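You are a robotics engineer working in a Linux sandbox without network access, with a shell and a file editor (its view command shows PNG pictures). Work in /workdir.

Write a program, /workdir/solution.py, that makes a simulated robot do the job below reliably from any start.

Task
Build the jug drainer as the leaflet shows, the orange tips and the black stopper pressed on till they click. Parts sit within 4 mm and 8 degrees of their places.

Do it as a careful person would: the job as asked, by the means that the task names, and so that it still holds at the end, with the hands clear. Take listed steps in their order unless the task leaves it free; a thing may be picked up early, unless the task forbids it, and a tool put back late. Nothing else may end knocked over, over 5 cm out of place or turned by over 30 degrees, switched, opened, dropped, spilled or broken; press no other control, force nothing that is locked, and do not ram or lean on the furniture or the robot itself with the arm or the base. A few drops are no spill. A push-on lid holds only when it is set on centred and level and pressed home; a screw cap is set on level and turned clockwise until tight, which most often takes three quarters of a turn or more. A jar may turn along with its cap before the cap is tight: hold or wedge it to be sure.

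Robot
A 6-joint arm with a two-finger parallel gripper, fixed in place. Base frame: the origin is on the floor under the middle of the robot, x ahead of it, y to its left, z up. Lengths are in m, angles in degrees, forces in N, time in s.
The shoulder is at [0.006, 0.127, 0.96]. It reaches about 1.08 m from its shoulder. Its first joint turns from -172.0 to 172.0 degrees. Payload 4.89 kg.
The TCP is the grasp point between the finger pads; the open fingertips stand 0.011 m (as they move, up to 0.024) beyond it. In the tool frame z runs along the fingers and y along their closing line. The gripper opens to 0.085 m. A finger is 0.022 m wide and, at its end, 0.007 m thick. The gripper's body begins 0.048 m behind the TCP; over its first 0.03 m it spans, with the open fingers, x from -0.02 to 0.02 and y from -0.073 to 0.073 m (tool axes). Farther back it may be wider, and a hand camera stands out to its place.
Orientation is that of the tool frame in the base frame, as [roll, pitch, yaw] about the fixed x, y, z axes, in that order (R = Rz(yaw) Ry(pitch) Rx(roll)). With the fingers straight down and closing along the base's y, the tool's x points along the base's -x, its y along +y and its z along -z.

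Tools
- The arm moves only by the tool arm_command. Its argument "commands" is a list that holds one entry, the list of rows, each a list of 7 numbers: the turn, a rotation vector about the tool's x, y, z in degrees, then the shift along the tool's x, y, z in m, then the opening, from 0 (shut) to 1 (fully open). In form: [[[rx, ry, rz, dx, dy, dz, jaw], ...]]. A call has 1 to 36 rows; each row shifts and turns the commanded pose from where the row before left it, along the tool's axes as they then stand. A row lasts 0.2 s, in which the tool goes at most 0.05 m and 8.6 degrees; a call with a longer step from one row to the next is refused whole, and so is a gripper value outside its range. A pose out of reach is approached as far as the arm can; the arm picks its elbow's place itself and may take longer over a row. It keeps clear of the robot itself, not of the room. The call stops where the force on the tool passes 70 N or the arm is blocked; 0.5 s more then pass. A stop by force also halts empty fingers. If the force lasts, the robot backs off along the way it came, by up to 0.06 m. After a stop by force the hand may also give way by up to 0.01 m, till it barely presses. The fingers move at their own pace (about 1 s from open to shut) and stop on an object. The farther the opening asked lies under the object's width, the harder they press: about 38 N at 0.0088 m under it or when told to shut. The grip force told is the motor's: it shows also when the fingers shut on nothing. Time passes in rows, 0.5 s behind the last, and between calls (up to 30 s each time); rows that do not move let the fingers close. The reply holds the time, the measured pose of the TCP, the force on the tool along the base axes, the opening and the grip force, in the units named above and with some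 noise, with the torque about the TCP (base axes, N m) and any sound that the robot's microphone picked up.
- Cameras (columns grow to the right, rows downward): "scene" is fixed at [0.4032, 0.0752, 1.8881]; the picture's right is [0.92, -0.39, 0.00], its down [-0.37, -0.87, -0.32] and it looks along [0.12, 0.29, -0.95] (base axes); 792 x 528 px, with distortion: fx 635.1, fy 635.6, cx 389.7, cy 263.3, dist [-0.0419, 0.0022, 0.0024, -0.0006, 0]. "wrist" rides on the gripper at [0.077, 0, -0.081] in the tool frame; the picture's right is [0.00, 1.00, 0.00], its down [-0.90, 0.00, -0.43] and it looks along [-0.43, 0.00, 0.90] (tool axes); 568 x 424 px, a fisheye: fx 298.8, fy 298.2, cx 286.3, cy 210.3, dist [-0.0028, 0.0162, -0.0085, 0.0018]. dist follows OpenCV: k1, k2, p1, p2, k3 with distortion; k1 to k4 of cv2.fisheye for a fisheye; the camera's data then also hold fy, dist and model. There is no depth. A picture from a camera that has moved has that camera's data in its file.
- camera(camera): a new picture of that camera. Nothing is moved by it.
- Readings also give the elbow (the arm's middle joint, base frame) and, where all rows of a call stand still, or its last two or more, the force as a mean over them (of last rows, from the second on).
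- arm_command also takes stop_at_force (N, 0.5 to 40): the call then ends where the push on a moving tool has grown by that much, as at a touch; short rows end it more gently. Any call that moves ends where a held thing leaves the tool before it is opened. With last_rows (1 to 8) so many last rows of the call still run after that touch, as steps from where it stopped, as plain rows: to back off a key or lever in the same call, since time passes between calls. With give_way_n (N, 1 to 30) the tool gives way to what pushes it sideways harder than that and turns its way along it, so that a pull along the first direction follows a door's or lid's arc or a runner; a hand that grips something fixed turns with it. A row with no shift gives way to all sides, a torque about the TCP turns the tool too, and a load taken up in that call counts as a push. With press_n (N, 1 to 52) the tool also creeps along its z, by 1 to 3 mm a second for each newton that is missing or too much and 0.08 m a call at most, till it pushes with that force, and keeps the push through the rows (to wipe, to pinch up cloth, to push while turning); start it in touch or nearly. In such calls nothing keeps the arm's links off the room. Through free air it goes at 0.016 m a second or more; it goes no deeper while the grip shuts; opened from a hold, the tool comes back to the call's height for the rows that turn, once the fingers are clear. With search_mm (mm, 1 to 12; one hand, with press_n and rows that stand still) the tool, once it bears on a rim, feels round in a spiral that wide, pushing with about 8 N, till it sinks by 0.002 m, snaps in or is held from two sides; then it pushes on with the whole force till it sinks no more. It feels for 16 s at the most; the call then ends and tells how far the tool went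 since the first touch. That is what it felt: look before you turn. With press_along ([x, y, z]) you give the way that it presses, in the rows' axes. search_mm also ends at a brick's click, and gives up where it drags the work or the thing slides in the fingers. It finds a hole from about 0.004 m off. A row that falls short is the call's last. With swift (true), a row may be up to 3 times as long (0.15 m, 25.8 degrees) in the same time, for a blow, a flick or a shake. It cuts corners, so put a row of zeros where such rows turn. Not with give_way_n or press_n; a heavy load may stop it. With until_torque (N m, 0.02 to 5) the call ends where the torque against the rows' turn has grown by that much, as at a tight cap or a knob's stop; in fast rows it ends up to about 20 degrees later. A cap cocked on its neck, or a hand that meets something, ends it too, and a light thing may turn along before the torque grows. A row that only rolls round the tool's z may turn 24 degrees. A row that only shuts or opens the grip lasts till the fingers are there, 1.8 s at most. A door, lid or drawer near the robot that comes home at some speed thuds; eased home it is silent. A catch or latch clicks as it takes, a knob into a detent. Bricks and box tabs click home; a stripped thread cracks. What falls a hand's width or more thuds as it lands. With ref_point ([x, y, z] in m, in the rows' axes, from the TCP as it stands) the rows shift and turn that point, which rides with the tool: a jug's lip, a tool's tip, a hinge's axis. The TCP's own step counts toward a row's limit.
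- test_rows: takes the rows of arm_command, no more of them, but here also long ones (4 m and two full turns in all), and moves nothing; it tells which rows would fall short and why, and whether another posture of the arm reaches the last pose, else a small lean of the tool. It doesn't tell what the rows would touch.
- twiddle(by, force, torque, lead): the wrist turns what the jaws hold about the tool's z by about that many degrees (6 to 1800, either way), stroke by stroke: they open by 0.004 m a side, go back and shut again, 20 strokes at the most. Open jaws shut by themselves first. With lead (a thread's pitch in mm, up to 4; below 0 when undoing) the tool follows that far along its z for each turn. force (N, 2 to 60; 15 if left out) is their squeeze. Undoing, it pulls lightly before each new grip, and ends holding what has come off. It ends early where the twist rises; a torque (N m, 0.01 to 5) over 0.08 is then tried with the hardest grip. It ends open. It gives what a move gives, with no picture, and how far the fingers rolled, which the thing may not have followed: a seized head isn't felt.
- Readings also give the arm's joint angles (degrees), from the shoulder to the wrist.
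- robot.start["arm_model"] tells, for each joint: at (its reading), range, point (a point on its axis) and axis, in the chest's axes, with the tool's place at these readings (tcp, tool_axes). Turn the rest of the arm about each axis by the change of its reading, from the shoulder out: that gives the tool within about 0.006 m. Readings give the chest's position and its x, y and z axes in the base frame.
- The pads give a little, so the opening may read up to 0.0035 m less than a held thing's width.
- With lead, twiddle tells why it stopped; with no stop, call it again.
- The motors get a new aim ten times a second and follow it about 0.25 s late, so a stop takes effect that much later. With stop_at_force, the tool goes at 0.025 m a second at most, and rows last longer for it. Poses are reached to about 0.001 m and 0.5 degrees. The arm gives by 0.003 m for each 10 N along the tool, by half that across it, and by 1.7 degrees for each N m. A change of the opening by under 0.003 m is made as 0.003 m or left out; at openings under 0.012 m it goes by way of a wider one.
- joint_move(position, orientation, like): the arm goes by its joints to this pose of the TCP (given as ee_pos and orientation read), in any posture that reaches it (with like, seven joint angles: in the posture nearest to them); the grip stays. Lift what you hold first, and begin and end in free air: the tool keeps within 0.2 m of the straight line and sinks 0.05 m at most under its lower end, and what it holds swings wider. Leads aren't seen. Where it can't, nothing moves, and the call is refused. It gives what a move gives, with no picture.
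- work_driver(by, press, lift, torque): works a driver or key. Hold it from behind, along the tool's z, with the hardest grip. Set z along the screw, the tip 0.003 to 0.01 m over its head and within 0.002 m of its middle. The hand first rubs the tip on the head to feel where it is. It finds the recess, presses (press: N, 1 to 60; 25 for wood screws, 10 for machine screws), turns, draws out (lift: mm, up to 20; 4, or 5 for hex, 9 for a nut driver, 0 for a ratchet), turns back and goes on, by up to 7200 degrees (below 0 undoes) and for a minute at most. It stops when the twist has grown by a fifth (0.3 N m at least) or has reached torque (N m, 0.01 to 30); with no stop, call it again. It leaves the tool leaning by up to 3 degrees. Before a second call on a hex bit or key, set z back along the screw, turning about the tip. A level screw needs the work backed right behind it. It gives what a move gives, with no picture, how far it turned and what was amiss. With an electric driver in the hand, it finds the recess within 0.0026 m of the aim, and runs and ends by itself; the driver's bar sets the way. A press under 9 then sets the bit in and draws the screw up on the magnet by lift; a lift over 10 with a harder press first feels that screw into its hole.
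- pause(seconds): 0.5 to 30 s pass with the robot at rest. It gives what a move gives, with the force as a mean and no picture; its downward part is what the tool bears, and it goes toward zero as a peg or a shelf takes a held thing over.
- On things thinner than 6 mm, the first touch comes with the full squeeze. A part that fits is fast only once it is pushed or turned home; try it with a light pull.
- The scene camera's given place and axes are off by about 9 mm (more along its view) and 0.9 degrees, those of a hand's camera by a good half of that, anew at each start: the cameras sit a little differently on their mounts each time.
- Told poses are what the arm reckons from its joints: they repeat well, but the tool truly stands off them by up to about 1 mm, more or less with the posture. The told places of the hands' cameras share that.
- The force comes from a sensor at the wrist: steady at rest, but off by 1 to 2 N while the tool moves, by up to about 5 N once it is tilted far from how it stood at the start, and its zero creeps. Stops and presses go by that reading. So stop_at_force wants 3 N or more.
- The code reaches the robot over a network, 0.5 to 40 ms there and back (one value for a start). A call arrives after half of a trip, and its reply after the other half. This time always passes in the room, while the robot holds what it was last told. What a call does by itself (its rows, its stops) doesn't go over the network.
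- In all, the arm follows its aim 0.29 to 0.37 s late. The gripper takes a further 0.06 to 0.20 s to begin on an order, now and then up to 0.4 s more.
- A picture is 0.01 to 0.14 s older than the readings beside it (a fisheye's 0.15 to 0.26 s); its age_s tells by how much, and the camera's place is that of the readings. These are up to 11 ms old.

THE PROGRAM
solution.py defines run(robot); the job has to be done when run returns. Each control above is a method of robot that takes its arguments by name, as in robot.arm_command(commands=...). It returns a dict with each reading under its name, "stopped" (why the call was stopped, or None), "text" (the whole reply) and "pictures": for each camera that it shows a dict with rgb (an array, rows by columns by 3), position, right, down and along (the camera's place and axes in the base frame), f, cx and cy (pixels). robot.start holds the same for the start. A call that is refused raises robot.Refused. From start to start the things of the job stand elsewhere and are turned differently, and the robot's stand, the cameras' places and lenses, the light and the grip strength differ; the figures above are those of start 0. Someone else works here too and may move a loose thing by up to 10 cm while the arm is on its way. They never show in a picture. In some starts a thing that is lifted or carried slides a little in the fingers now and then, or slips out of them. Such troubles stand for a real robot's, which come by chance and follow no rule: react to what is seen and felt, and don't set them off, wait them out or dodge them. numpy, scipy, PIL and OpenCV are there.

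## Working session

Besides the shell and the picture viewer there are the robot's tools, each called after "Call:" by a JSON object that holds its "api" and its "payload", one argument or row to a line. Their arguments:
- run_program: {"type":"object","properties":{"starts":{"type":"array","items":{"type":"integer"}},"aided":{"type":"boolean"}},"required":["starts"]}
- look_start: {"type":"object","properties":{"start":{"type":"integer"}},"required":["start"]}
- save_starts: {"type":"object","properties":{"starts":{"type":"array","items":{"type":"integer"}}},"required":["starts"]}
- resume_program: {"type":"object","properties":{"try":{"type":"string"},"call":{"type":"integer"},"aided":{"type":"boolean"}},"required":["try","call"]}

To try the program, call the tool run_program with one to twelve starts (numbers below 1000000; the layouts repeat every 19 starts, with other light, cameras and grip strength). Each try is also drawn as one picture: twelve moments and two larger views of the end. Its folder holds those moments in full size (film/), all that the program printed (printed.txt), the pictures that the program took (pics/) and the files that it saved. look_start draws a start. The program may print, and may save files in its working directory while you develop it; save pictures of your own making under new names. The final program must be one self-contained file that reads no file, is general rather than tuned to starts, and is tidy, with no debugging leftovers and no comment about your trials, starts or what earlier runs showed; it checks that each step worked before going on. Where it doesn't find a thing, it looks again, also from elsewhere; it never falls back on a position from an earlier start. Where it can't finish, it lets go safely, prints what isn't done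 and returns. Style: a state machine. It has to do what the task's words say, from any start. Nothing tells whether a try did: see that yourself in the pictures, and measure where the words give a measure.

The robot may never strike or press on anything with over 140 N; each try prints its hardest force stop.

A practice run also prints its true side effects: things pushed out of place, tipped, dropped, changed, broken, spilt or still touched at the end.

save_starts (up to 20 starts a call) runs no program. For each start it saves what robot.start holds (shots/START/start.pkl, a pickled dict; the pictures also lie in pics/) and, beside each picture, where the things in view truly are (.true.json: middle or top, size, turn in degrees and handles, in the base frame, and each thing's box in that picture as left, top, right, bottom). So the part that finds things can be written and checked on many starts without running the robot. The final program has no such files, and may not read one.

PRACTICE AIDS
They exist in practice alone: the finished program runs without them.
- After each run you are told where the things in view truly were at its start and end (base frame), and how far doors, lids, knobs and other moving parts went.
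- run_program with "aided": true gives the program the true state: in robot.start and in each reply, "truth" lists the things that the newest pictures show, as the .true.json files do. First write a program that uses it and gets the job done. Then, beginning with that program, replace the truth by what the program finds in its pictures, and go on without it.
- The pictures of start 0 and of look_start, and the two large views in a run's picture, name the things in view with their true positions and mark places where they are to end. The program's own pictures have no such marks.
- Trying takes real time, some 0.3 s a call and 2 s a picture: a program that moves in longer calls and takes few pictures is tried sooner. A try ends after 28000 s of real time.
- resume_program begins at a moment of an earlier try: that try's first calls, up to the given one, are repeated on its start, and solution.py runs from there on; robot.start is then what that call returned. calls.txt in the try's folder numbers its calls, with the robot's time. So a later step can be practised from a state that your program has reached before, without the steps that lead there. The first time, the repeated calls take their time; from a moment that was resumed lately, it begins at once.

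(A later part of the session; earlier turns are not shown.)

```bash
cd /workdir; ls; wc -l src/*; cat src/a_head.py src/b_parts.py
```

```text
__pycache__
dev
pics
runs
shots
solution.py
src
src_014
src_015
src_017
src_020
start0
view
   98 src/a_head.py
  251 src/b_parts.py
  397 src/c_vision.py
  238 src/d_plan.py
  120 src/e_hand.py
  544 src/f_job.py
 1648 total
"""Builds the jug drainer, step by step as its leaflet shows.

Lengths are in mm and angles in degrees. A pose is a 4 x 4 matrix, in the robot's base frame
unless it is said otherwise; most functions also take whole stacks of poses.
"""
from dataclasses import dataclass, replace
from functools import cached_property
from itertools import product

import cv2
import numpy as np
from scipy.spatial.transform import Rotation

X, Y, Z = np.eye(3)


# ---------------------------------------------------------------- poses

def unit(v):
    return v / (np.linalg.norm(v, axis=-1, keepdims=True) + 1e-12)


def shift(offset):
    offset = np.asarray(offset, float)
    pose = np.tile(np.eye(4), offset.shape[:-1] + (1, 1))
    pose[..., :3, 3] = offset
    return pose


def turn(axis, angle=1.0):
    """The turn about an axis through the origin; without an angle, by a rotation vector."""
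    vector = np.asarray(axis, float) * np.asarray(angle, float)[..., None]
    pose = shift(np.zeros(vector.shape))
    matrices = Rotation.from_rotvec(vector.reshape(-1, 3), degrees=True).as_matrix()
    pose[..., :3, :3] = matrices.reshape(vector.shape + (3,))
    return pose


def frame(origin, axes):
    """The pose with this origin whose axes are the columns of a nearly orthogonal matrix."""
    pose = shift(origin)
    pose[:3, :3] = Rotation.from_matrix(axes).as_matrix()
    return pose


def nudge(steps):
    """Poses from six numbers each: a shift and a rotation vector."""
    return shift(steps[..., :3]) @ turn(steps[..., 3:])


def inverse(pose):
    return np.linalg.inv(pose)


def origin(pose):
    return pose[..., :3, 3]


def apply(pose, points):
    moved = np.atleast_2d(points) @ np.swapaxes(pose[..., :3, :3], -1, -2) + origin(pose)[..., None, :]
    return moved if np.ndim(points) > 1 else moved[..., 0, :]


def distance(a, b):
    return np.linalg.norm(np.subtract(a, b), axis=-1)


def angle_between(a, b):
    return np.degrees(np.arccos(np.clip(np.sum(unit(a) * unit(b), -1), -1, 1)))


def rotation_vector(start, end):
    """The turn from one pose to another, about the axes of the first."""
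    return Rotation.from_matrix(start[:3, :3].T @ end[:3, :3]).as_rotvec(degrees=True)


def bearing(v):
    return np.degrees(np.arctan2(v[..., 1], v[..., 0]))


def wrap(angle):
    return (angle + 180) % 360 - 180


def grid(*axes):
    """All combinations of the given values, one in each row."""
    return np.stack(np.meshgrid(*axes, indexing="ij"), -1).reshape(-1, len(axes)).astype(float)


def best(pairs):
    """Of (score, thing) pairs, the one with the highest score."""
    return max(pairs, key=lambda pair: pair[0], default=(-np.inf, None))


def ramp(value, zero, one):
    return np.clip((value - zero) / (one - zero), 0, 1)


# ---------------------------------------------------------------- the kit

BOARD, WOOD, ORANGE, WHITE, BLACK, GREEN, RIM, SHINY, STEEL, HOLED = range(10)


def ring(radius, z, x=0.0, y=0.0, count=24):
    angles = np.arange(count) * 2 * np.pi / count
    return np.c_[x + radius * np.cos(angles), y + radius * np.sin(angles), np.full(count, z)]


def lathe(*profile):
    """The corners of a round body, from (radius, height) pairs."""
    return np.vstack([ring(radius, z) for radius, z in profile])


def rod(start, end, radius):
    axis = unit(np.subtract(end, start))
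    rim = ring(radius, 0, count=12) @ np.array([X, np.cross(axis, X), axis])
    return np.vstack([rim + start, rim + end])


def slab(half_x, half_y, heights, bevel=0.0, x=0.0, y=0.0):
    """The corners of a box with bevelled upright edges; with one height, of a flat polygon."""
    corners = [grid([-a, a], [-b, b], heights) for a, b in ((half_x - bevel, half_y), (half_x, half_y - bevel))]
    return np.vstack(corners) + (x, y, 0)


@dataclass
class Piece:
    """A convex piece of a part, or a flat mark on it that shows from one side only."""
    corners: np.ndarray
    material: int
    facing: np.ndarray = None
    hollow: bool = False

    def material_from(self, eye):
        """The holes in a piece show only from above; otherwise it is bare steel."""
        return STEEL if self.material == HOLED and unit(eye)[2] < 0.7 else self.material


@dataclass
class Hold:
    """A way to grip a part: the pads close along an axis on a line of contact."""
    axis: np.ndarray
    width: float
    line: tuple
    aims: tuple
    slant: float = 0
    cost: float = 0


@dataclass
class Telltale:
    """Spots on one face that tell a pose from its twin of the same outline: the light ones
    outshine the dark ones by more than the margin only in the true pose."""
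    twin: np.ndarray
    facing: np.ndarray
    light: np.ndarray
    dark: np.ndarray
    margin: float


@dataclass(eq=False)
class Kind:
    """A kind of part. Its origin is the middle of its foot, and its z points up when it is built in."""
    name: str
    pieces: list
    seats: list = ()
    holds: list = ()
    makeshifts: list = ()
    rests: list = ()
    topples_upright: tuple = ()
    spins: int = 24
    reversible: bool = False
    entry: float = 0
    let_go: float = 0
    clicks: bool = False
    checked_above: float = -np.inf
    hidden_below: float = -np.inf
    jig: tuple = None
    telltales: list = ()
    holes: tuple = None
    least_score: float = 0.45

    @cached_property
    def corners(self):
        return np.vstack([piece.corners for piece in self.pieces])

    @cached_property
    def middle(self):
        return (self.corners.min(0) + self.corners.max(0)) / 2

    @cached_property
    def radius(self):
        return distance(self.corners, self.middle).max()

    @property
    def round(self):
        return self.spins > 2

    @property
    def leanings(self):
        """The tilts at which it may come to rest on or against something."""
        step = 15 if self.radius > 30 else 30
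        return sorted({*self.rests, *range(0, 91 if self.reversible else 181, step)})

    @cached_property
    def flip(self):
        return shift(self.middle) @ turn(Y, 180) @ shift(-self.middle)

    @cached_property
    def crown(self):
        """The upper part of it, by which it is checked once it is built in."""
        return replace(self, hidden_below=self.checked_above)

    @cached_property
    def inverted(self):
        solid = [piece for piece in self.pieces if piece.facing is None]
        return replace(self, pieces=[replace(piece, corners=apply(self.flip, piece.corners)) for piece in solid])

    @cached_property
    def surface(self):
        return self.templates[::29, :, :3].reshape(-1, 3)

    def outline(self, eye, count):
        """Points along the edges that show from the eye, their outward normals and their materials."""
        ahead = unit(self.middle - eye)
        across = unit(np.cross(ahead, X if abs(ahead[0]) < 0.8 else Y))
        plane = np.c_[across, np.cross(ahead, across)]
        loops = []
        for number, piece in enumerate(self.pieces):
            rays = piece.corners - eye
            if piece.facing is None or unit(rays.mean(0)) @ piece.facing < -0.3:
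                flat = rays @ plane / np.maximum(rays @ ahead, 1)[:, None]
                hull = cv2.convexHull(1000 * flat.astype(np.float32), returnPoints=False).ravel()
                starts, ends = rays[hull], rays[np.roll(hull, -1)]
                normals = unit(np.cross(ends, starts))
                loops.append((number, starts, ends, normals, distance(flat[hull], flat[np.roll(hull, -1)])))
        spacing = sum(loop[-1].sum() for loop in loops) / count
        found = []
        for number, starts, ends, normals, lengths in loops:
            piece = self.pieces[number]
            along = np.interp(np.arange(spacing / 2, lengths.sum(), spacing),
                              np.r_[0, lengths.cumsum()], np.arange(len(lengths) + 1))
            edge = np.minimum(along.astype(int), len(lengths) - 1)
            rays = starts[edge] + (along - edge)[:, None] * (ends - starts)[edge]
            shown = rays[:, 2] + eye[2] > self.hidden_below
            for other, _, _, walls, _ in loops:
                if other != number and piece.facing is None and self.pieces[other].facing is None:
                    shown &= (rays @ walls.T).max(1) > 0.5
            outward = normals[edge] * (-1 if piece.hollow else 1)
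            found.append(np.c_[rays + eye, outward, np.full(len(rays), piece.material_from(eye))][shown])
        found = np.vstack(found)
        return found[:, :3], found[:, 3:6], found[:, 6].astype(int)

    @cached_property
    def templates(self):
        """Outlines with equally many points, from every 15 degrees of latitude and longitude.
        Short edges get more than their share of the points, so that the ends of a long part count."""
        table = []
        for down, around in np.radians(grid(np.arange(7.5, 180, 15), np.arange(-172.5, 180, 15))):
            eye = 300 * np.array([np.sin(down) * np.cos(around), np.sin(down) * np.sin(around), np.cos(down)])
            points, normals, materials = self.outline(self.middle + eye * max(1, self.radius / 100), 240)
            shares = np.cumsum((np.maximum(normals @ normals.T, 0) ** 8).sum(1) ** -0.5)
            chosen = np.searchsorted(shares, (np.arange(40) + 0.5) / 40 * shares[-1])
            table.append(np.c_[points, normals, materials][chosen])
        return np.array(table, np.float32)


def upright_line(low, high):
    return (0, 0, low), (0, 0, high)


def radial_line(inner, outer, z):
    return (inner, 0, z), (outer, 0, z)


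def socket_marks(x, y, z, inner, outer):
    return [Piece(ring(outer, z, x, y), RIM, Z), Piece(ring(inner, z, x, y), RIM, Z, hollow=True)]


BOARD_HEIGHT = 9
FLOOR = 20
POST_SOCKETS = [(118, 45), (0, 45), (-118, 45)]
HOOP_SOCKETS = [(-155, -54), (-118, -54), (-81, -54)]
WELL, FRAME, PEG = (-12, -54), (76, -54), (148, -54)

TRAY = Kind("base", [Piece(slab(180, 100, [0, 24], 3), GREEN)], spins=2)
BASE = Kind("base", [
    *[mark for x, y in POST_SOCKETS for mark in socket_marks(x, y, 43.2, 8.1, 13.8)],
    *[mark for x, y in HOOP_SOCKETS for leg in (-26, 26) for mark in socket_marks(x, y + leg, 34.6, 3.2, 7.3)],
    *socket_marks(*WELL, 26.7, 24.5, 28.7),
    Piece(slab(30.7, 30.7, [33.2], 2, *FRAME), RIM, Z),
    Piece(slab(26.4, 26.4, [33.2], 1, *FRAME), RIM, Z, hollow=True),
    Piece(lathe((4.1, FLOOR), (4.1, 30)) + (*PEG, 0), GREEN)], spins=1)

POST = Kind(
    "post", [Piece(lathe((8, 0), (8, 140)), WOOD), Piece(lathe((5, 140), (5, 150)), WOOD)],
    seats=[(x, y, FLOOR) for x, y in POST_SOCKETS], entry=24, checked_above=90, jig=(14, 14, 25), least_score=0.52,
    holds=[Hold(Y, 16, upright_line(0, 140), (0.8, 0.65), slant=25)],
    makeshifts=[Hold(Y, 16, upright_line(0, 140), (0.5, 0.35, 0.2, 0.07, 0.93))], rests=(0, 77, 90, 103))
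COLLAR = Kind(
    "collar", [Piece(lathe((26, 0), (26, 10)), WHITE),
               Piece(ring(9.5, 10), WHITE, Z, hollow=True), Piece(ring(9.5, 0), WHITE, -Z, hollow=True)],
    seats=[(x, y, 44) for x, y in POST_SOCKETS], entry=126, let_go=68, reversible=True, least_score=0.55,
    holds=[Hold(Y, 52, upright_line(0, 10), (0.5,))],
    makeshifts=[Hold(Z, 10, radial_line(10, 26, 5), (0.5,))], rests=(0, 90))
TIP = Kind(
    "orange tip", [Piece(lathe((12, 0), (12, 14), (11.1, 17.1), (8.5, 19.7), (4.6, 21.4), (0.5, 22)), ORANGE)],
    seats=[(x, y, FLOOR + 140) for x, y in POST_SOCKETS], entry=10, clicks=True,
    holds=[Hold(Y, 24, upright_line(0, 14), (0.5,))], rests=(0, 90, 180), topples_upright=(15, 30))
HOOP = Kind(
    "hoop", [Piece(rod((0, -16, 85), (0, 16, 85), 6), WHITE),
             *[Piece(rod((0, side * y0, z0), (0, side * y1, z1), 3), SHINY) for side in (-1, 1)
               for y0, z0, y1, z1 in ((26, 0, 26, 76), (26, 76, 23.4, 82.4), (23.4, 82.4, 16, 85))]],
    seats=[(x, y, FLOOR) for x, y in HOOP_SOCKETS], entry=15, checked_above=18, spins=2, jig=(7, 33, 15), least_score=0.6,
    holds=[Hold(Y, 58, upright_line(0, 71), (1, 0.88, 0.75)),
           Hold(X, 12, ((0, -16, 85), (0, 16, 85)), (0.5,), cost=1)],
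    makeshifts=[Hold(Z, 12, ((0, -16, 85), (0, 16, 85)), (0.5, 0.25, 0.75)),
                Hold(Y, 6, ((0, 26, 0), (0, 26, 71)), (0.75, 0.9, 0.6, 0.45, 0.3, 0.15))], rests=(0, 88))
STOPPER = Kind(
    "stopper", [Piece(lathe((12, 0), (12, 17), (10, 19)), BLACK)],
    seats=[(*PEG, FLOOR)], entry=10, clicks=True, least_score=0.65,
    telltales=[Telltale(shift(19 * Z) @ turn(Y, 180), -Z, ring(7.5, 0), ring(2, 0), 0.08)],
    holds=[Hold(Y, 24, upright_line(0, 17), (0.6,))], makeshifts=[Hold(Z, 19, radial_line(-9, 9, 9.5), (0.5,))],
    rests=(0, 90, 180), topples_upright=(15, 30))
DISC = Kind(
    "drain disc", [Piece(lathe((24, 0), (24, 4)), HOLED), Piece(lathe((5.5, 4), (5.5, 26)), STEEL),
                   Piece(ring(5.5, 26), STEEL, Z)],
    seats=[(*WELL, FLOOR)], entry=8, holes=(16, 17.7, 4),
    holds=[Hold(Y, 11, upright_line(5, 26), (0.6,)), Hold(Y, 48, upright_line(0, 4), (0.5,), cost=1)],
    makeshifts=[Hold(Z, 4, radial_line(10, 24, 2), (0.6,))], rests=(0, 132), topples_upright=(15, 30))
HOLDER = Kind(
    "spoon holder", [Piece(slab(26, 26, [0, 70], 2), WHITE), Piece(slab(26, 26, [70], 2), WHITE, Z),
                     Piece(slab(23.4, 23.4, [70], 1), WHITE, Z, hollow=True)],
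    seats=[(*FRAME, FLOOR)], entry=13.5, checked_above=15, spins=2, least_score=0.5,
    telltales=[Telltale(shift(70 * Z) @ turn(Y, 180), Z, slab(24.7, 24.7, [70], 15), slab(17, 17, [70], 9), 0.15),
               Telltale(turn(Z, 90), Z, grid([-3.6, 3.6], [-21.5, -20.5, 20.5, 21.5], [68.5]),
                        grid([-7, 0, 7], [-21.5, -20.5, 20.5, 21.5], [68.5]), 0.1)],
    holds=[Hold(axis, 52, upright_line(0, 70), (0.8, 0.65)) for axis in (X, Y)],
    makeshifts=[Hold(axis, 52, upright_line(0, 70), (0.5, 0.3, 0.12, 0.9)) for axis in (X, Y)],
    rests=(0, 90, 180), topples_upright=(12,))
DIVIDER = Kind(
    "divider", [Piece(slab(2, 22.5, [0, 90]), ORANGE)],
    seats=[(*FRAME, FLOOR + 4)], entry=66, checked_above=70, spins=2, reversible=True, jig=(8, 28, 12), least_score=0.38,
    holds=[Hold(Y, 45, upright_line(0, 90), (0.9, 0.8)), Hold(X, 4, upright_line(0, 90), (0.9,), cost=1)],
    makeshifts=[Hold(Y, 45, upright_line(0, 90), (0.5, 0.65))], rests=(0, 90))

LEAFLET_ORDER = [POST, COLLAR, TIP, HOOP, STOPPER, DISC, HOLDER, DIVIDER]
```

```bash
cd /workdir; cat src/c_vision.py
```

```text
# ---------------------------------------------------------------- pictures

def fingertip(gap):
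    """How far the fingertips stand beyond the TCP at this opening."""
    return 24.3 - 57.15 + np.sqrt(57.15 ** 2 - (gap / 2 - 5.8) ** 2)


def told_pose(shot):
    return frame(1000 * np.array(shot["position"]), np.c_[shot["right"], shot["down"], shot["along"]])


class Picture:
    """A picture redrawn as a pinhole camera would see it, with the hand's own fingers masked out."""
    FISHEYE = np.array([[300.0, 0, 420], [0, 300, 265], [0, 0, 1]])

    def __init__(self, shot, mount, white=None, tool=None, gap=None):
        lens = np.array([[shot["f"], 0, shot["cx"]], [0, shot["fy"], shot["cy"]], [0, 0, 1]])
        raw = np.asarray(shot["rgb"], np.float32)
        dist = np.array(shot["dist"], float)
        if shot["model"] == "fisheye":
            self.lens = self.FISHEYE
            maps = cv2.fisheye.initUndistortRectifyMap(lens, dist, np.eye(3), self.lens, (840, 480), cv2.CV_32FC1)
        else:
            self.lens = lens
            maps = cv2.initUndistortRectifyMap(lens, dist, None, lens, raw.shape[1::-1], cv2.CV_32FC1)
        self.told = told_pose(shot)
        self.camera = self.told @ mount
        self.valid = cv2.remap(np.ones(raw.shape[:2], np.uint8), *maps, cv2.INTER_NEAREST)
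        self.valid = cv2.erode(self.valid, np.ones((9, 9)), borderValue=0)
        if tool is not None:
            self.mask_hand(tool, gap)
        rgb = cv2.remap(cv2.GaussianBlur(raw, (0, 0), 0.6), *maps, cv2.INTER_LINEAR)
        pixels = rgb[self.valid > 0][::7]
        self.white = np.percentile(pixels[pixels.max(1) < 245], 93, axis=0) if white is None else white
        brightest = np.percentile((pixels / self.white).max(1), 93)
        self.rgb = (rgb / (self.white * brightest)).astype(np.float32)

    def mask_hand(self, tool, gap):
        half, tip = gap / 2, fingertip(gap)
        pad = grid([-12.5, 12.5], [half - 1, half + 10], [tip + 1.5, tip - 45])
        link = np.vstack([grid([-16, 16], [half + 3, half + 22], [tip - 30]), grid([-21, 21], [4, 75], [-50])])
        for corners in (pad, pad * (1, -1, 1), link, link * (1, -1, 1), grid([-21, 21], [-75, 75], [-45, -60])):
            cv2.fillConvexPoly(self.valid, self.hull(apply(tool, corners)), 0)

    def discount(self, corners, material):
        """Keeps the pixels that a known piece accounts for from counting toward anything else."""
        covered = cv2.fillConvexPoly(np.zeros_like(self.valid), self.hull(corners), 1)
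        index = np.flatnonzero(cv2.dilate(covered, np.ones((5, 5))))
        self.materials[:, index] = self.materials[:, index] * (1 - self.suits(material, index))

    def hull(self, corners):
        return cv2.convexHull(np.clip(self.project(corners), -3000, 3000).astype(np.int32))

    def pixels(self, local):
        (fx, _, cx), (_, fy, cy), _ = self.lens.tolist()
        depth = np.maximum(local[..., 2], 1)
        return np.stack([fx * local[..., 0] / depth + cx, fy * local[..., 1] / depth + cy], -1)

    def project(self, points):
        return self.pixels(apply(inverse(self.camera), points))

    def index(self, pixels):
        """Where these pixels lie in the flattened picture; its border is never valid."""
        height, width = self.valid.shape
        return (np.clip(pixels[..., 1] + 0.5, 0, height - 1).astype(np.int32) * width
                + np.clip(pixels[..., 0] + 0.5, 0, width - 1).astype(np.int32))

    @cached_property
    def logs(self):
        return np.log(self.rgb + np.float32(0.08))

    def dots(self):
        """For each pixel: how dark the darkest small round dot near it is."""
        light = self.logs.mean(2)
        layers = []
        for radius in (3, 5, 7):
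            circle = cv2.circle(np.zeros((2 * radius + 1,) * 2, np.uint8), (radius, radius), radius, 1)
            depth = cv2.erode(light, circle) - cv2.GaussianBlur(light, (0, 0), radius / 5)
            layers.append(cv2.dilate(depth, cv2.getStructuringElement(cv2.MORPH_ELLIPSE, (4 * radius + 1,) * 2)))
        return np.max(layers, 0)

    @cached_property
    def materials(self):
        """For each material and pixel: how well the colour suits it, from 0 to 255."""
        red, green, blue = cv2.split(cv2.GaussianBlur(self.logs, (0, 0), 0.7))
        redness, yellowness, light = red - green, green - blue, self.rgb.max(2)
        grey = ramp(abs(redness - 0.02), 0.2, 0.12) * ramp(abs(yellowness - 0.04), 0.3, 0.2)
        tan = ramp(redness, 0.42, 0.34) * ramp(yellowness, 0.17, 0.27)
        maps = {
            BOARD: tan * ramp(redness, 0.03, 0.1),
            WOOD: tan * ramp(redness, -0.14, -0.05),
            ORANGE: ramp(redness, 0.3, 0.42),
            WHITE: grey * ramp(light, 0.25, 0.4),
            BLACK: grey * ramp(light, 0.5, 0.35),
            GREEN: ramp(redness, -0.08, -0.16),
            RIM: ramp(redness, -0.02, -0.1),
            SHINY: np.ones_like(light),
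            STEEL: grey,
            HOLED: ramp(abs(redness), 0.22, 0.14) * ramp(self.dots() * (1 + 2 * ramp(light, 0.9, 1.1)), 0.04, 0.16)}
        return np.array([(255 * maps[material]).astype(np.uint8).ravel() for material in range(len(maps))])

    def suits(self, material, index):
        return self.materials[material, index] / np.float32(255)


# ---------------------------------------------------------------- finding and fitting

def match(kind, poses, pictures, reach, every=1, shown=0.6):
    """For each pose, from 0 to 1: has the outline the part's colour inside and another one outside?
    It scores less where a smaller share of the outline than shown is in sight."""
    if len(poses) > 4000:
        return np.concatenate([match(kind, chunk, pictures, reach, every, shown)
                               for chunk in np.array_split(poses, len(poses) // 4000 + 1)])
    total, seen = np.zeros((2, len(poses)))
    for picture in pictures:
        local = (inverse(picture.camera) @ poses).astype(np.float32)
        axes = np.swapaxes(local[:, :3, :3], 1, 2)
        eye = -np.einsum("nij,nj->ni", axes, origin(local)) - kind.middle
        cell = np.minimum(angle_between(eye, Z) // 15, 11) * 24 + (bearing(eye) + 180) // 15 % 24
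        outline = kind.templates[cell.astype(int), ::every]
        points = outline[..., :3] @ axes + origin(local)[:, None]
        normals = outline[..., 3:6] @ axes * np.float32(reach)
        inner, outer = (picture.index(picture.pixels(points + side * normals)) for side in (-1, 1))
        valid = picture.valid.take(inner) & picture.valid.take(outer)
        logs = picture.logs.reshape(-1, 3)
        contrast = np.abs(logs.take(inner, 0) - logs.take(outer, 0)) @ np.ones(3, np.float32)
        suits = picture.suits(outline[..., 6].astype(np.int32), inner)
        total += (valid * suits * contrast ** 2 / (contrast ** 2 + 0.09)).mean(1)
        seen += valid.mean(1)
    return total / np.maximum(seen, shown * min(len(pictures), 2))


def climb(kind, poses, pictures, spread, reaches, pivots=None, tries=80):
    """Improves each pose by ever smaller random steps about its pivot; gives the poses and their scores."""
    random = np.random.default_rng(0)
    spread = np.array(spread, float)
    scores = np.zeros(len(poses))
    for reach in reaches:
        steps = random.normal(size=(len(poses), tries, 6)) * spread * random.uniform(0.2, 1, (len(poses), tries, 1))
        steps[:, 0] = 0
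        about = (shift(apply(poses, kind.middle)) if pivots is None else pivots)[:, None]
        trials = about @ nudge(steps) @ inverse(about) @ poses[:, None]
        scores = match(kind, trials.reshape(-1, 4, 4), pictures, reach).reshape(len(poses), tries)
        poses, scores = trials[np.arange(len(poses)), scores.argmax(1)], scores.max(1)
        spread *= 0.85
    return poses, scores


def attitudes(kind, tilt, step):
    """The ways a part can lie at this tilt with its middle over the origin, a step apart at its rim."""
    tilted = turn(Y, tilt) @ shift(-kind.middle)
    corners = apply(tilted, kind.corners)
    span = 360 / kind.spins if tilt % 180 == 0 else 360
    count = 1 if span < 90 else int(np.radians(span) * distance(corners[:, :2], 0).max() / (1.6 * step)) + 1
    return shift(-Z * corners[:, 2].min()) @ turn(Z, np.arange(count) * span / count) @ tilted


def peaks(kind, poses, scores, apart, most):
    """The numbers of the best poses that lie apart from one another."""
    ends = apply(poses, kind.middle + np.array([[0, 0, -0.5], [0, 0, 0.5]]) * kind.middle[2])
    order, chosen = np.argsort(-scores), []
    while len(order) and len(chosen) < most:
        chosen.append(order[0])
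        order = order[distance(ends[order], ends[order[0]]).max(1) > apart]
    return chosen


def squarest(pictures, points):
    """The three pictures that look most squarely at the points."""
    return sorted(pictures, key=lambda picture: -unit(apply(inverse(picture.camera), points))[..., 2].mean())[:3]


def search(kind, pictures, spots, tilts, step=3.0):
    """Looks for parts that rest on any of the spots. Gives (score, pose) pairs."""
    turned = np.concatenate([attitudes(kind, tilt, step) for tilt in tilts])
    views = np.array([unit(apply(inverse(picture.camera), spots + Z * kind.middle[2]))[:, 2] for picture in pictures])
    found = []
    for number, picture in enumerate(pictures):
        mine = spots[views.argmax(0) == number]
        if len(mine) == 0:
            continue
        near = squarest(pictures, mine + Z * kind.middle[2])
        placed = shift(mine[::2] if len(mine) * len(turned) > 300000 else mine)
        scores = np.array([match(kind, placed @ attitude, [picture], step, every=3).astype(np.float32)
                           for attitude in turned])
        top = np.argpartition(scores, -min(6000, scores.size), axis=None)[-6000:]
        poses = placed[top % len(placed)] @ turned[top // len(placed)]
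        poses = poses[peaks(kind, poses, match(kind, poses, near, step), 3 * step, 16)]
        sway = np.degrees(1.2 * step / kind.radius)
        poses, scores = climb(kind, poses, near, [step, step, 1.5 * step, sway, sway, sway],
                              step * np.array([1, 1, 1, 0.8, 0.8, 0.7, 0.7, 0.7]))
        found += zip(scores, poses)
    return found


def measure_edges(kind, pose, picture, reach):
    """Looks across the outline for the true edges. Gives the outline's points and the planes through
    the camera that hold those edges, both in the camera's frame, and a weight for each."""
    local = inverse(picture.camera) @ pose
    points, normals, materials = kind.outline(origin(inverse(local)), int(np.clip(4 * kind.radius, 100, 600)))
    points, across = apply(local, points), unit((normals @ local[:3, :3].T)[:, :2])
    pixels = picture.pixels(points)
    offsets = np.arange(-reach - 2, reach + 2.1, 0.5)
    lines = pixels[:, None] + offsets[:, None] * across[:, None]
    profile = sum(cv2.remap(picture.rgb, (lines + step * across[:, None, ::-1] * (-1, 1)).astype(np.float32),
                            None, cv2.INTER_LINEAR) for step in (-1, 0, 1))
    drop = (profile[:, :-2] - profile[:, 2:]) / (profile.mean((1, 2), keepdims=True) + 0.2)
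    material = materials[:, None]
    strength = np.select([material == RIM, material == BLACK], [drop.mean(2), -drop.mean(2)],
                         np.sqrt((drop ** 2).mean(2)))
    suits = picture.suits(material, picture.index(lines[:, :-4] - across[:, None]))
    before, peak, after = strength[:, :-2], strength[:, 1:-1], strength[:, 2:]
    merit = np.where((peak > before) & (peak >= after), peak, 0) * (0.3 + 0.7 * suits)
    merit *= np.exp(-0.5 * (offsets[2:-2] / reach) ** 2)
    edge = np.arange(len(points)), merit.argmax(1)
    bend = np.minimum(before[edge] - 2 * peak[edge] + after[edge], -1e-9)
    offset = offsets[2:-2][edge[1]] + np.clip(0.25 * (before[edge] - after[edge]) / bend, -0.5, 0.5)
    edges = pixels + offset[:, None] * across
    planes = np.c_[across, -(across * edges).sum(1)] @ picture.lens / np.maximum(points[:, 2:], 1)
    usable = picture.valid.take(picture.index(pixels)) & picture.valid.take(picture.index(edges))
    return points, planes, usable * (merit[edge] > 0.015) * np.minimum(merit[edge] / 0.06, 1)


def fit(kind, pose, pictures, doubt, reaches=(4, 3, 2, 2), pivot=None, calibrate=False):
    """Fits a pose to the edges in the pictures. doubt is how far it may be off: three shifts and three
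    turns about the pivot's axes. With calibrate, the camera's mount in the pictures is fitted too."""
    pivot = shift(apply(pose, kind.middle)) if pivot is None else pivot
    stiffness = 1 / np.r_[doubt, [5, 5, 5, 1, 1, 1] if calibrate else [1e-4] * 6] ** 2
    change = np.zeros(12)
    for reach in reaches:
        slopes, misses, weights = [], [], []
        for picture in pictures:
            points, planes, weight = measure_edges(kind, pose, picture, reach)
            about = inverse(picture.camera) @ pivot
            pull, arm = planes @ about[:3, :3], apply(inverse(about), points)
            slopes.append(np.c_[pull, np.radians(np.cross(arm, pull)), -planes, -np.radians(np.cross(points, planes))])
            misses.append((points * planes).sum(1))
            weights.append(weight)
        slopes, misses, weights = np.vstack(slopes), np.concatenate(misses), np.concatenate(weights)
        step = np.zeros(12)
        for _ in range(8):
            weighted = slopes.T * weights / (1 + ((misses + slopes @ step) / max(0.4, reach / 5)) ** 2)
            step = -np.linalg.solve(weighted @ slopes + np.diag(stiffness), weighted @ misses + stiffness * change)
        change += step
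        pose = pivot @ nudge(step[:6]) @ inverse(pivot) @ pose
        if calibrate:
            for picture in pictures:
                picture.camera = picture.camera @ nudge(step[6:])
    return pose


def fit_freely(kind, pose, pictures):
    sway = np.degrees(2 / kind.radius)
    return fit(kind, pose, pictures, [2, 2, 2, sway, sway, sway])


def level(pose):
    """The same pose with its z straight up."""
    return shift(origin(pose)) @ turn(Z, bearing(pose[:3, 0]))


def agreement(kind, pose, pictures):
    """The share of the outline that lies on an edge in the pictures, to within about half a pixel."""
    shares = []
    for picture in pictures:
        points, planes, weight = measure_edges(kind, pose, picture, 2)
        seen = picture.valid.take(picture.index(picture.pixels(points))) > 0
        shares.append((weight / (1 + ((points * planes).sum(1) / 0.7) ** 2))[seen])
    shares = np.concatenate(shares)
    return shares.sum() / max(len(shares), 30)


def likeness(kind, pose, pictures):
    return agreement(kind, pose, pictures) + match(kind, pose[None], pictures, 1.2)[0]


def hole_evidence(kind, pose, pictures):
    """Above zero if the part's ring of holes shows in its upper face, below if it is missing there."""
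    count, radius, height = kind.holes
    circles = apply(pose @ shift(grid(range(-3, 4), range(-3, 4), [0])), ring(radius, height, count=6 * count))
    evidence = []
    for picture in pictures:
        light = picture.logs.reshape(-1, 3).take(picture.index(picture.project(circles)), 0).mean(-1)
        power = abs(np.fft.rfft(light, norm="forward")) ** 2
        share = (power[:, count] / (power[:, 6:].sum(1) + 1e-4)).max()
        evidence.append(ramp(unit(origin(inverse(pose) @ picture.camera))[2], 0.25, 0.7) * (share - 0.25))
    return np.mean(evidence)


def scrutiny(kind, pose, pictures):
    """What a close look at its edges and holes adds to the score of a fitted pose, or takes from it."""
    return agreement(kind, pose, pictures) - 0.45 + (hole_evidence(kind, pose, pictures) if kind.holes else 0)


def telltale_evidence(sign, pose, pictures):
    """Above zero if the telltale shows where this pose puts it, below if it is missing there."""
    evidence = 0
    for picture in pictures:
        squareness = unit(origin(inverse(pose) @ picture.camera)) @ sign.facing
        light, dark = (picture.index(picture.project(apply(pose, spots))) for spots in (sign.light, sign.dark))
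        if picture.valid.take(light).all():
            logs = picture.logs.mean(2)
            evidence += ramp(squareness, 0.25, 0.7) * (logs.take(light).mean() - logs.take(dark).mean() - sign.margin)
    return evidence


def is_upside_down(kind, pose, pictures):
    """Does a part in its seat look more like one that is in the wrong way up?"""
    if kind.telltales:
        return distance(follow_telltales(replace(kind, telltales=kind.telltales[:1]), pose, pictures)[:3, 2], Z) > 1
    right, wrong = (likeness(shape.crown, fit(shape.crown, pose, pictures, np.ones(6)), pictures)
                    for shape in (kind, kind.inverted))
    return wrong > right + 0.05


def follow_telltales(kind, pose, pictures):
    for sign in kind.telltales:
        pose = max(pose, pose @ sign.twin, key=lambda pose: telltale_evidence(sign, pose, pictures))
    return pose


def lay_to_rest(kind, pose, terrain):
    """The nearest pose in which the part rests flat on the ground."""
    tilt = min(kind.rests, key=lambda rest: abs(rest - angle_between(pose[:3, 2], Z)))
    heading = bearing(pose[:3, 2]) if tilt % 180 else bearing(pose[:3, 1]) - 90
    middle = apply(pose, kind.middle)
    return shift(middle - terrain.above(terrain.ground, middle) * Z) @ turn(Z, heading) @ attitudes(kind, tilt, np.inf)[0]


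def refine(kind, guesses, pictures, terrain, untouched):
    """Fits each guess at a part's pose, also upside down and at rest, to close pictures, and gives the
    likeliest. A part at rest is likelier than a leaning one, and an untouched one most likely upright."""
    sway = np.degrees(2 / kind.radius)
    lean = sway if kind.jig else 0.01
    guesses = np.array(guesses if kind.reversible else [*guesses, *(guess @ kind.flip for guess in guesses)])
    climbed, _ = climb(kind, guesses, pictures, [1.5, 1.5, 2.5, sway, sway, sway], [2, 2, 1.5, 1.5, 1.2, 1], tries=200)
    rated = []
    for guess in climbed:
        free = fit_freely(kind, guess, pictures)
        if kind.reversible and free[2, 2] < 0:
            free = free @ kind.flip
        resting, _ = climb(kind, lay_to_rest(kind, free, terrain)[None], pictures, [2, 2, 0, 0, 0, sway], [2, 1.5, 1.2])
        resting = fit(kind, resting[0], pictures, [2, 2, 0.05, lean, lean, sway], (3, 2, 2))
        for pose, bonus in ((free, 0), (resting, 0.12)):
            sunk = -terrain.above(terrain.ground, apply(pose, kind.corners)).min()
            bonus += 0.12 * (untouched and pose[2, 2] > 0.9) - 0.05 * max(sunk - 2, 0)
            rated.append((likeness(kind, pose, pictures) + bonus, pose))
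    return follow_telltales(kind, best(rated)[1], pictures)


def fit_base_and_mount(guess, pictures, reaches):
    """Fits the camera's mount together with the base, whichever way round that stands.
    Gives how well they agree with the pictures, and the two poses."""
    for picture in pictures:
        picture.camera = picture.told
    tray = fit(TRAY, guess, pictures, [9, 9, 5, 0.01, 0.01, 3], reaches, calibrate=True)
    ways, scores = climb(BASE, tray @ turn(Z, [0, 180]), pictures, [2, 2, 3, 0, 0, 0.3], [2, 2, 2, 1.5, 1.5])
    base = fit(BASE, ways[scores.argmax()], pictures, [5, 5, 5, 0.01, 0.01, 1], (8, 6, 4, 3, 2, 2, 2), calibrate=True)
    return agreement(BASE, base, pictures), (base, inverse(pictures[0].told) @ pictures[0].camera)


def settle_base(base, pictures):
    return level(fit(BASE, base, pictures, [1, 1, 0.01, 0.01, 0.01, 0.1]))


def follow_base(base, pictures):
    """Where the base stands now, if it may have been pushed."""
    guesses = []
    for kind, step, count in ((BASE, 2, 10), (TRAY, 6, 25)):
        shifts = step * np.arange(-count, count + 1)
        poses = base @ nudge(grid(shifts, shifts, [0], [0], [0], np.arange(-6, 7) * step / 2))
        guesses += [poses[number] for number in peaks(BASE, poses, match(kind, poses, pictures, step), 3 * step, 3)]
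    guesses, _ = climb(BASE, np.array(guesses), pictures, [3, 3, 0, 0, 0, 1], [2.5, 2.5, 2, 2, 1.5, 1.5], tries=200)
    return max((settle_base(pose, pictures) for pose in (base, *guesses)), key=lambda pose: likeness(BASE, pose, pictures))


def find_boards(kit, pictures):
    """The top corners of the wooden boards that the parts are laid out on."""
    xs, ys = np.arange(-750, 750, 3), np.arange(-220, 190, 3)
    points = apply(kit, grid(xs, ys, [BOARD_HEIGHT]))
    wood, seen = np.zeros((2, len(points)))
    for picture in pictures:
        index = picture.index(picture.project(points))
        weight = picture.valid.take(index) * ramp(unit(apply(inverse(picture.camera), points))[:, 2], 0.7, 0.9)
        wood += weight * picture.suits(BOARD, index)
        seen += weight
    mask = (wood > 0.5 * seen + 0.05).astype(np.uint8).reshape(len(xs), len(ys))
    mask = cv2.morphologyEx(mask, cv2.MORPH_OPEN, np.ones((3, 3)))
    boards = []
    for contour in cv2.findContours(mask, cv2.RETR_EXTERNAL, cv2.CHAIN_APPROX_SIMPLE)[0]:
        filled = cv2.morphologyEx(cv2.fillPoly(np.zeros_like(mask), [contour], 1), cv2.MORPH_OPEN, np.ones((7, 7)))
        if filled.sum() > 1500:
            cells = cv2.boxPoints(cv2.minAreaRect(np.argwhere(filled).astype(np.float32)))
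            boards.append(apply(kit, np.c_[3 * cells + (xs[0], ys[0]), np.full(4, BOARD_HEIGHT)]))
    return boards
```

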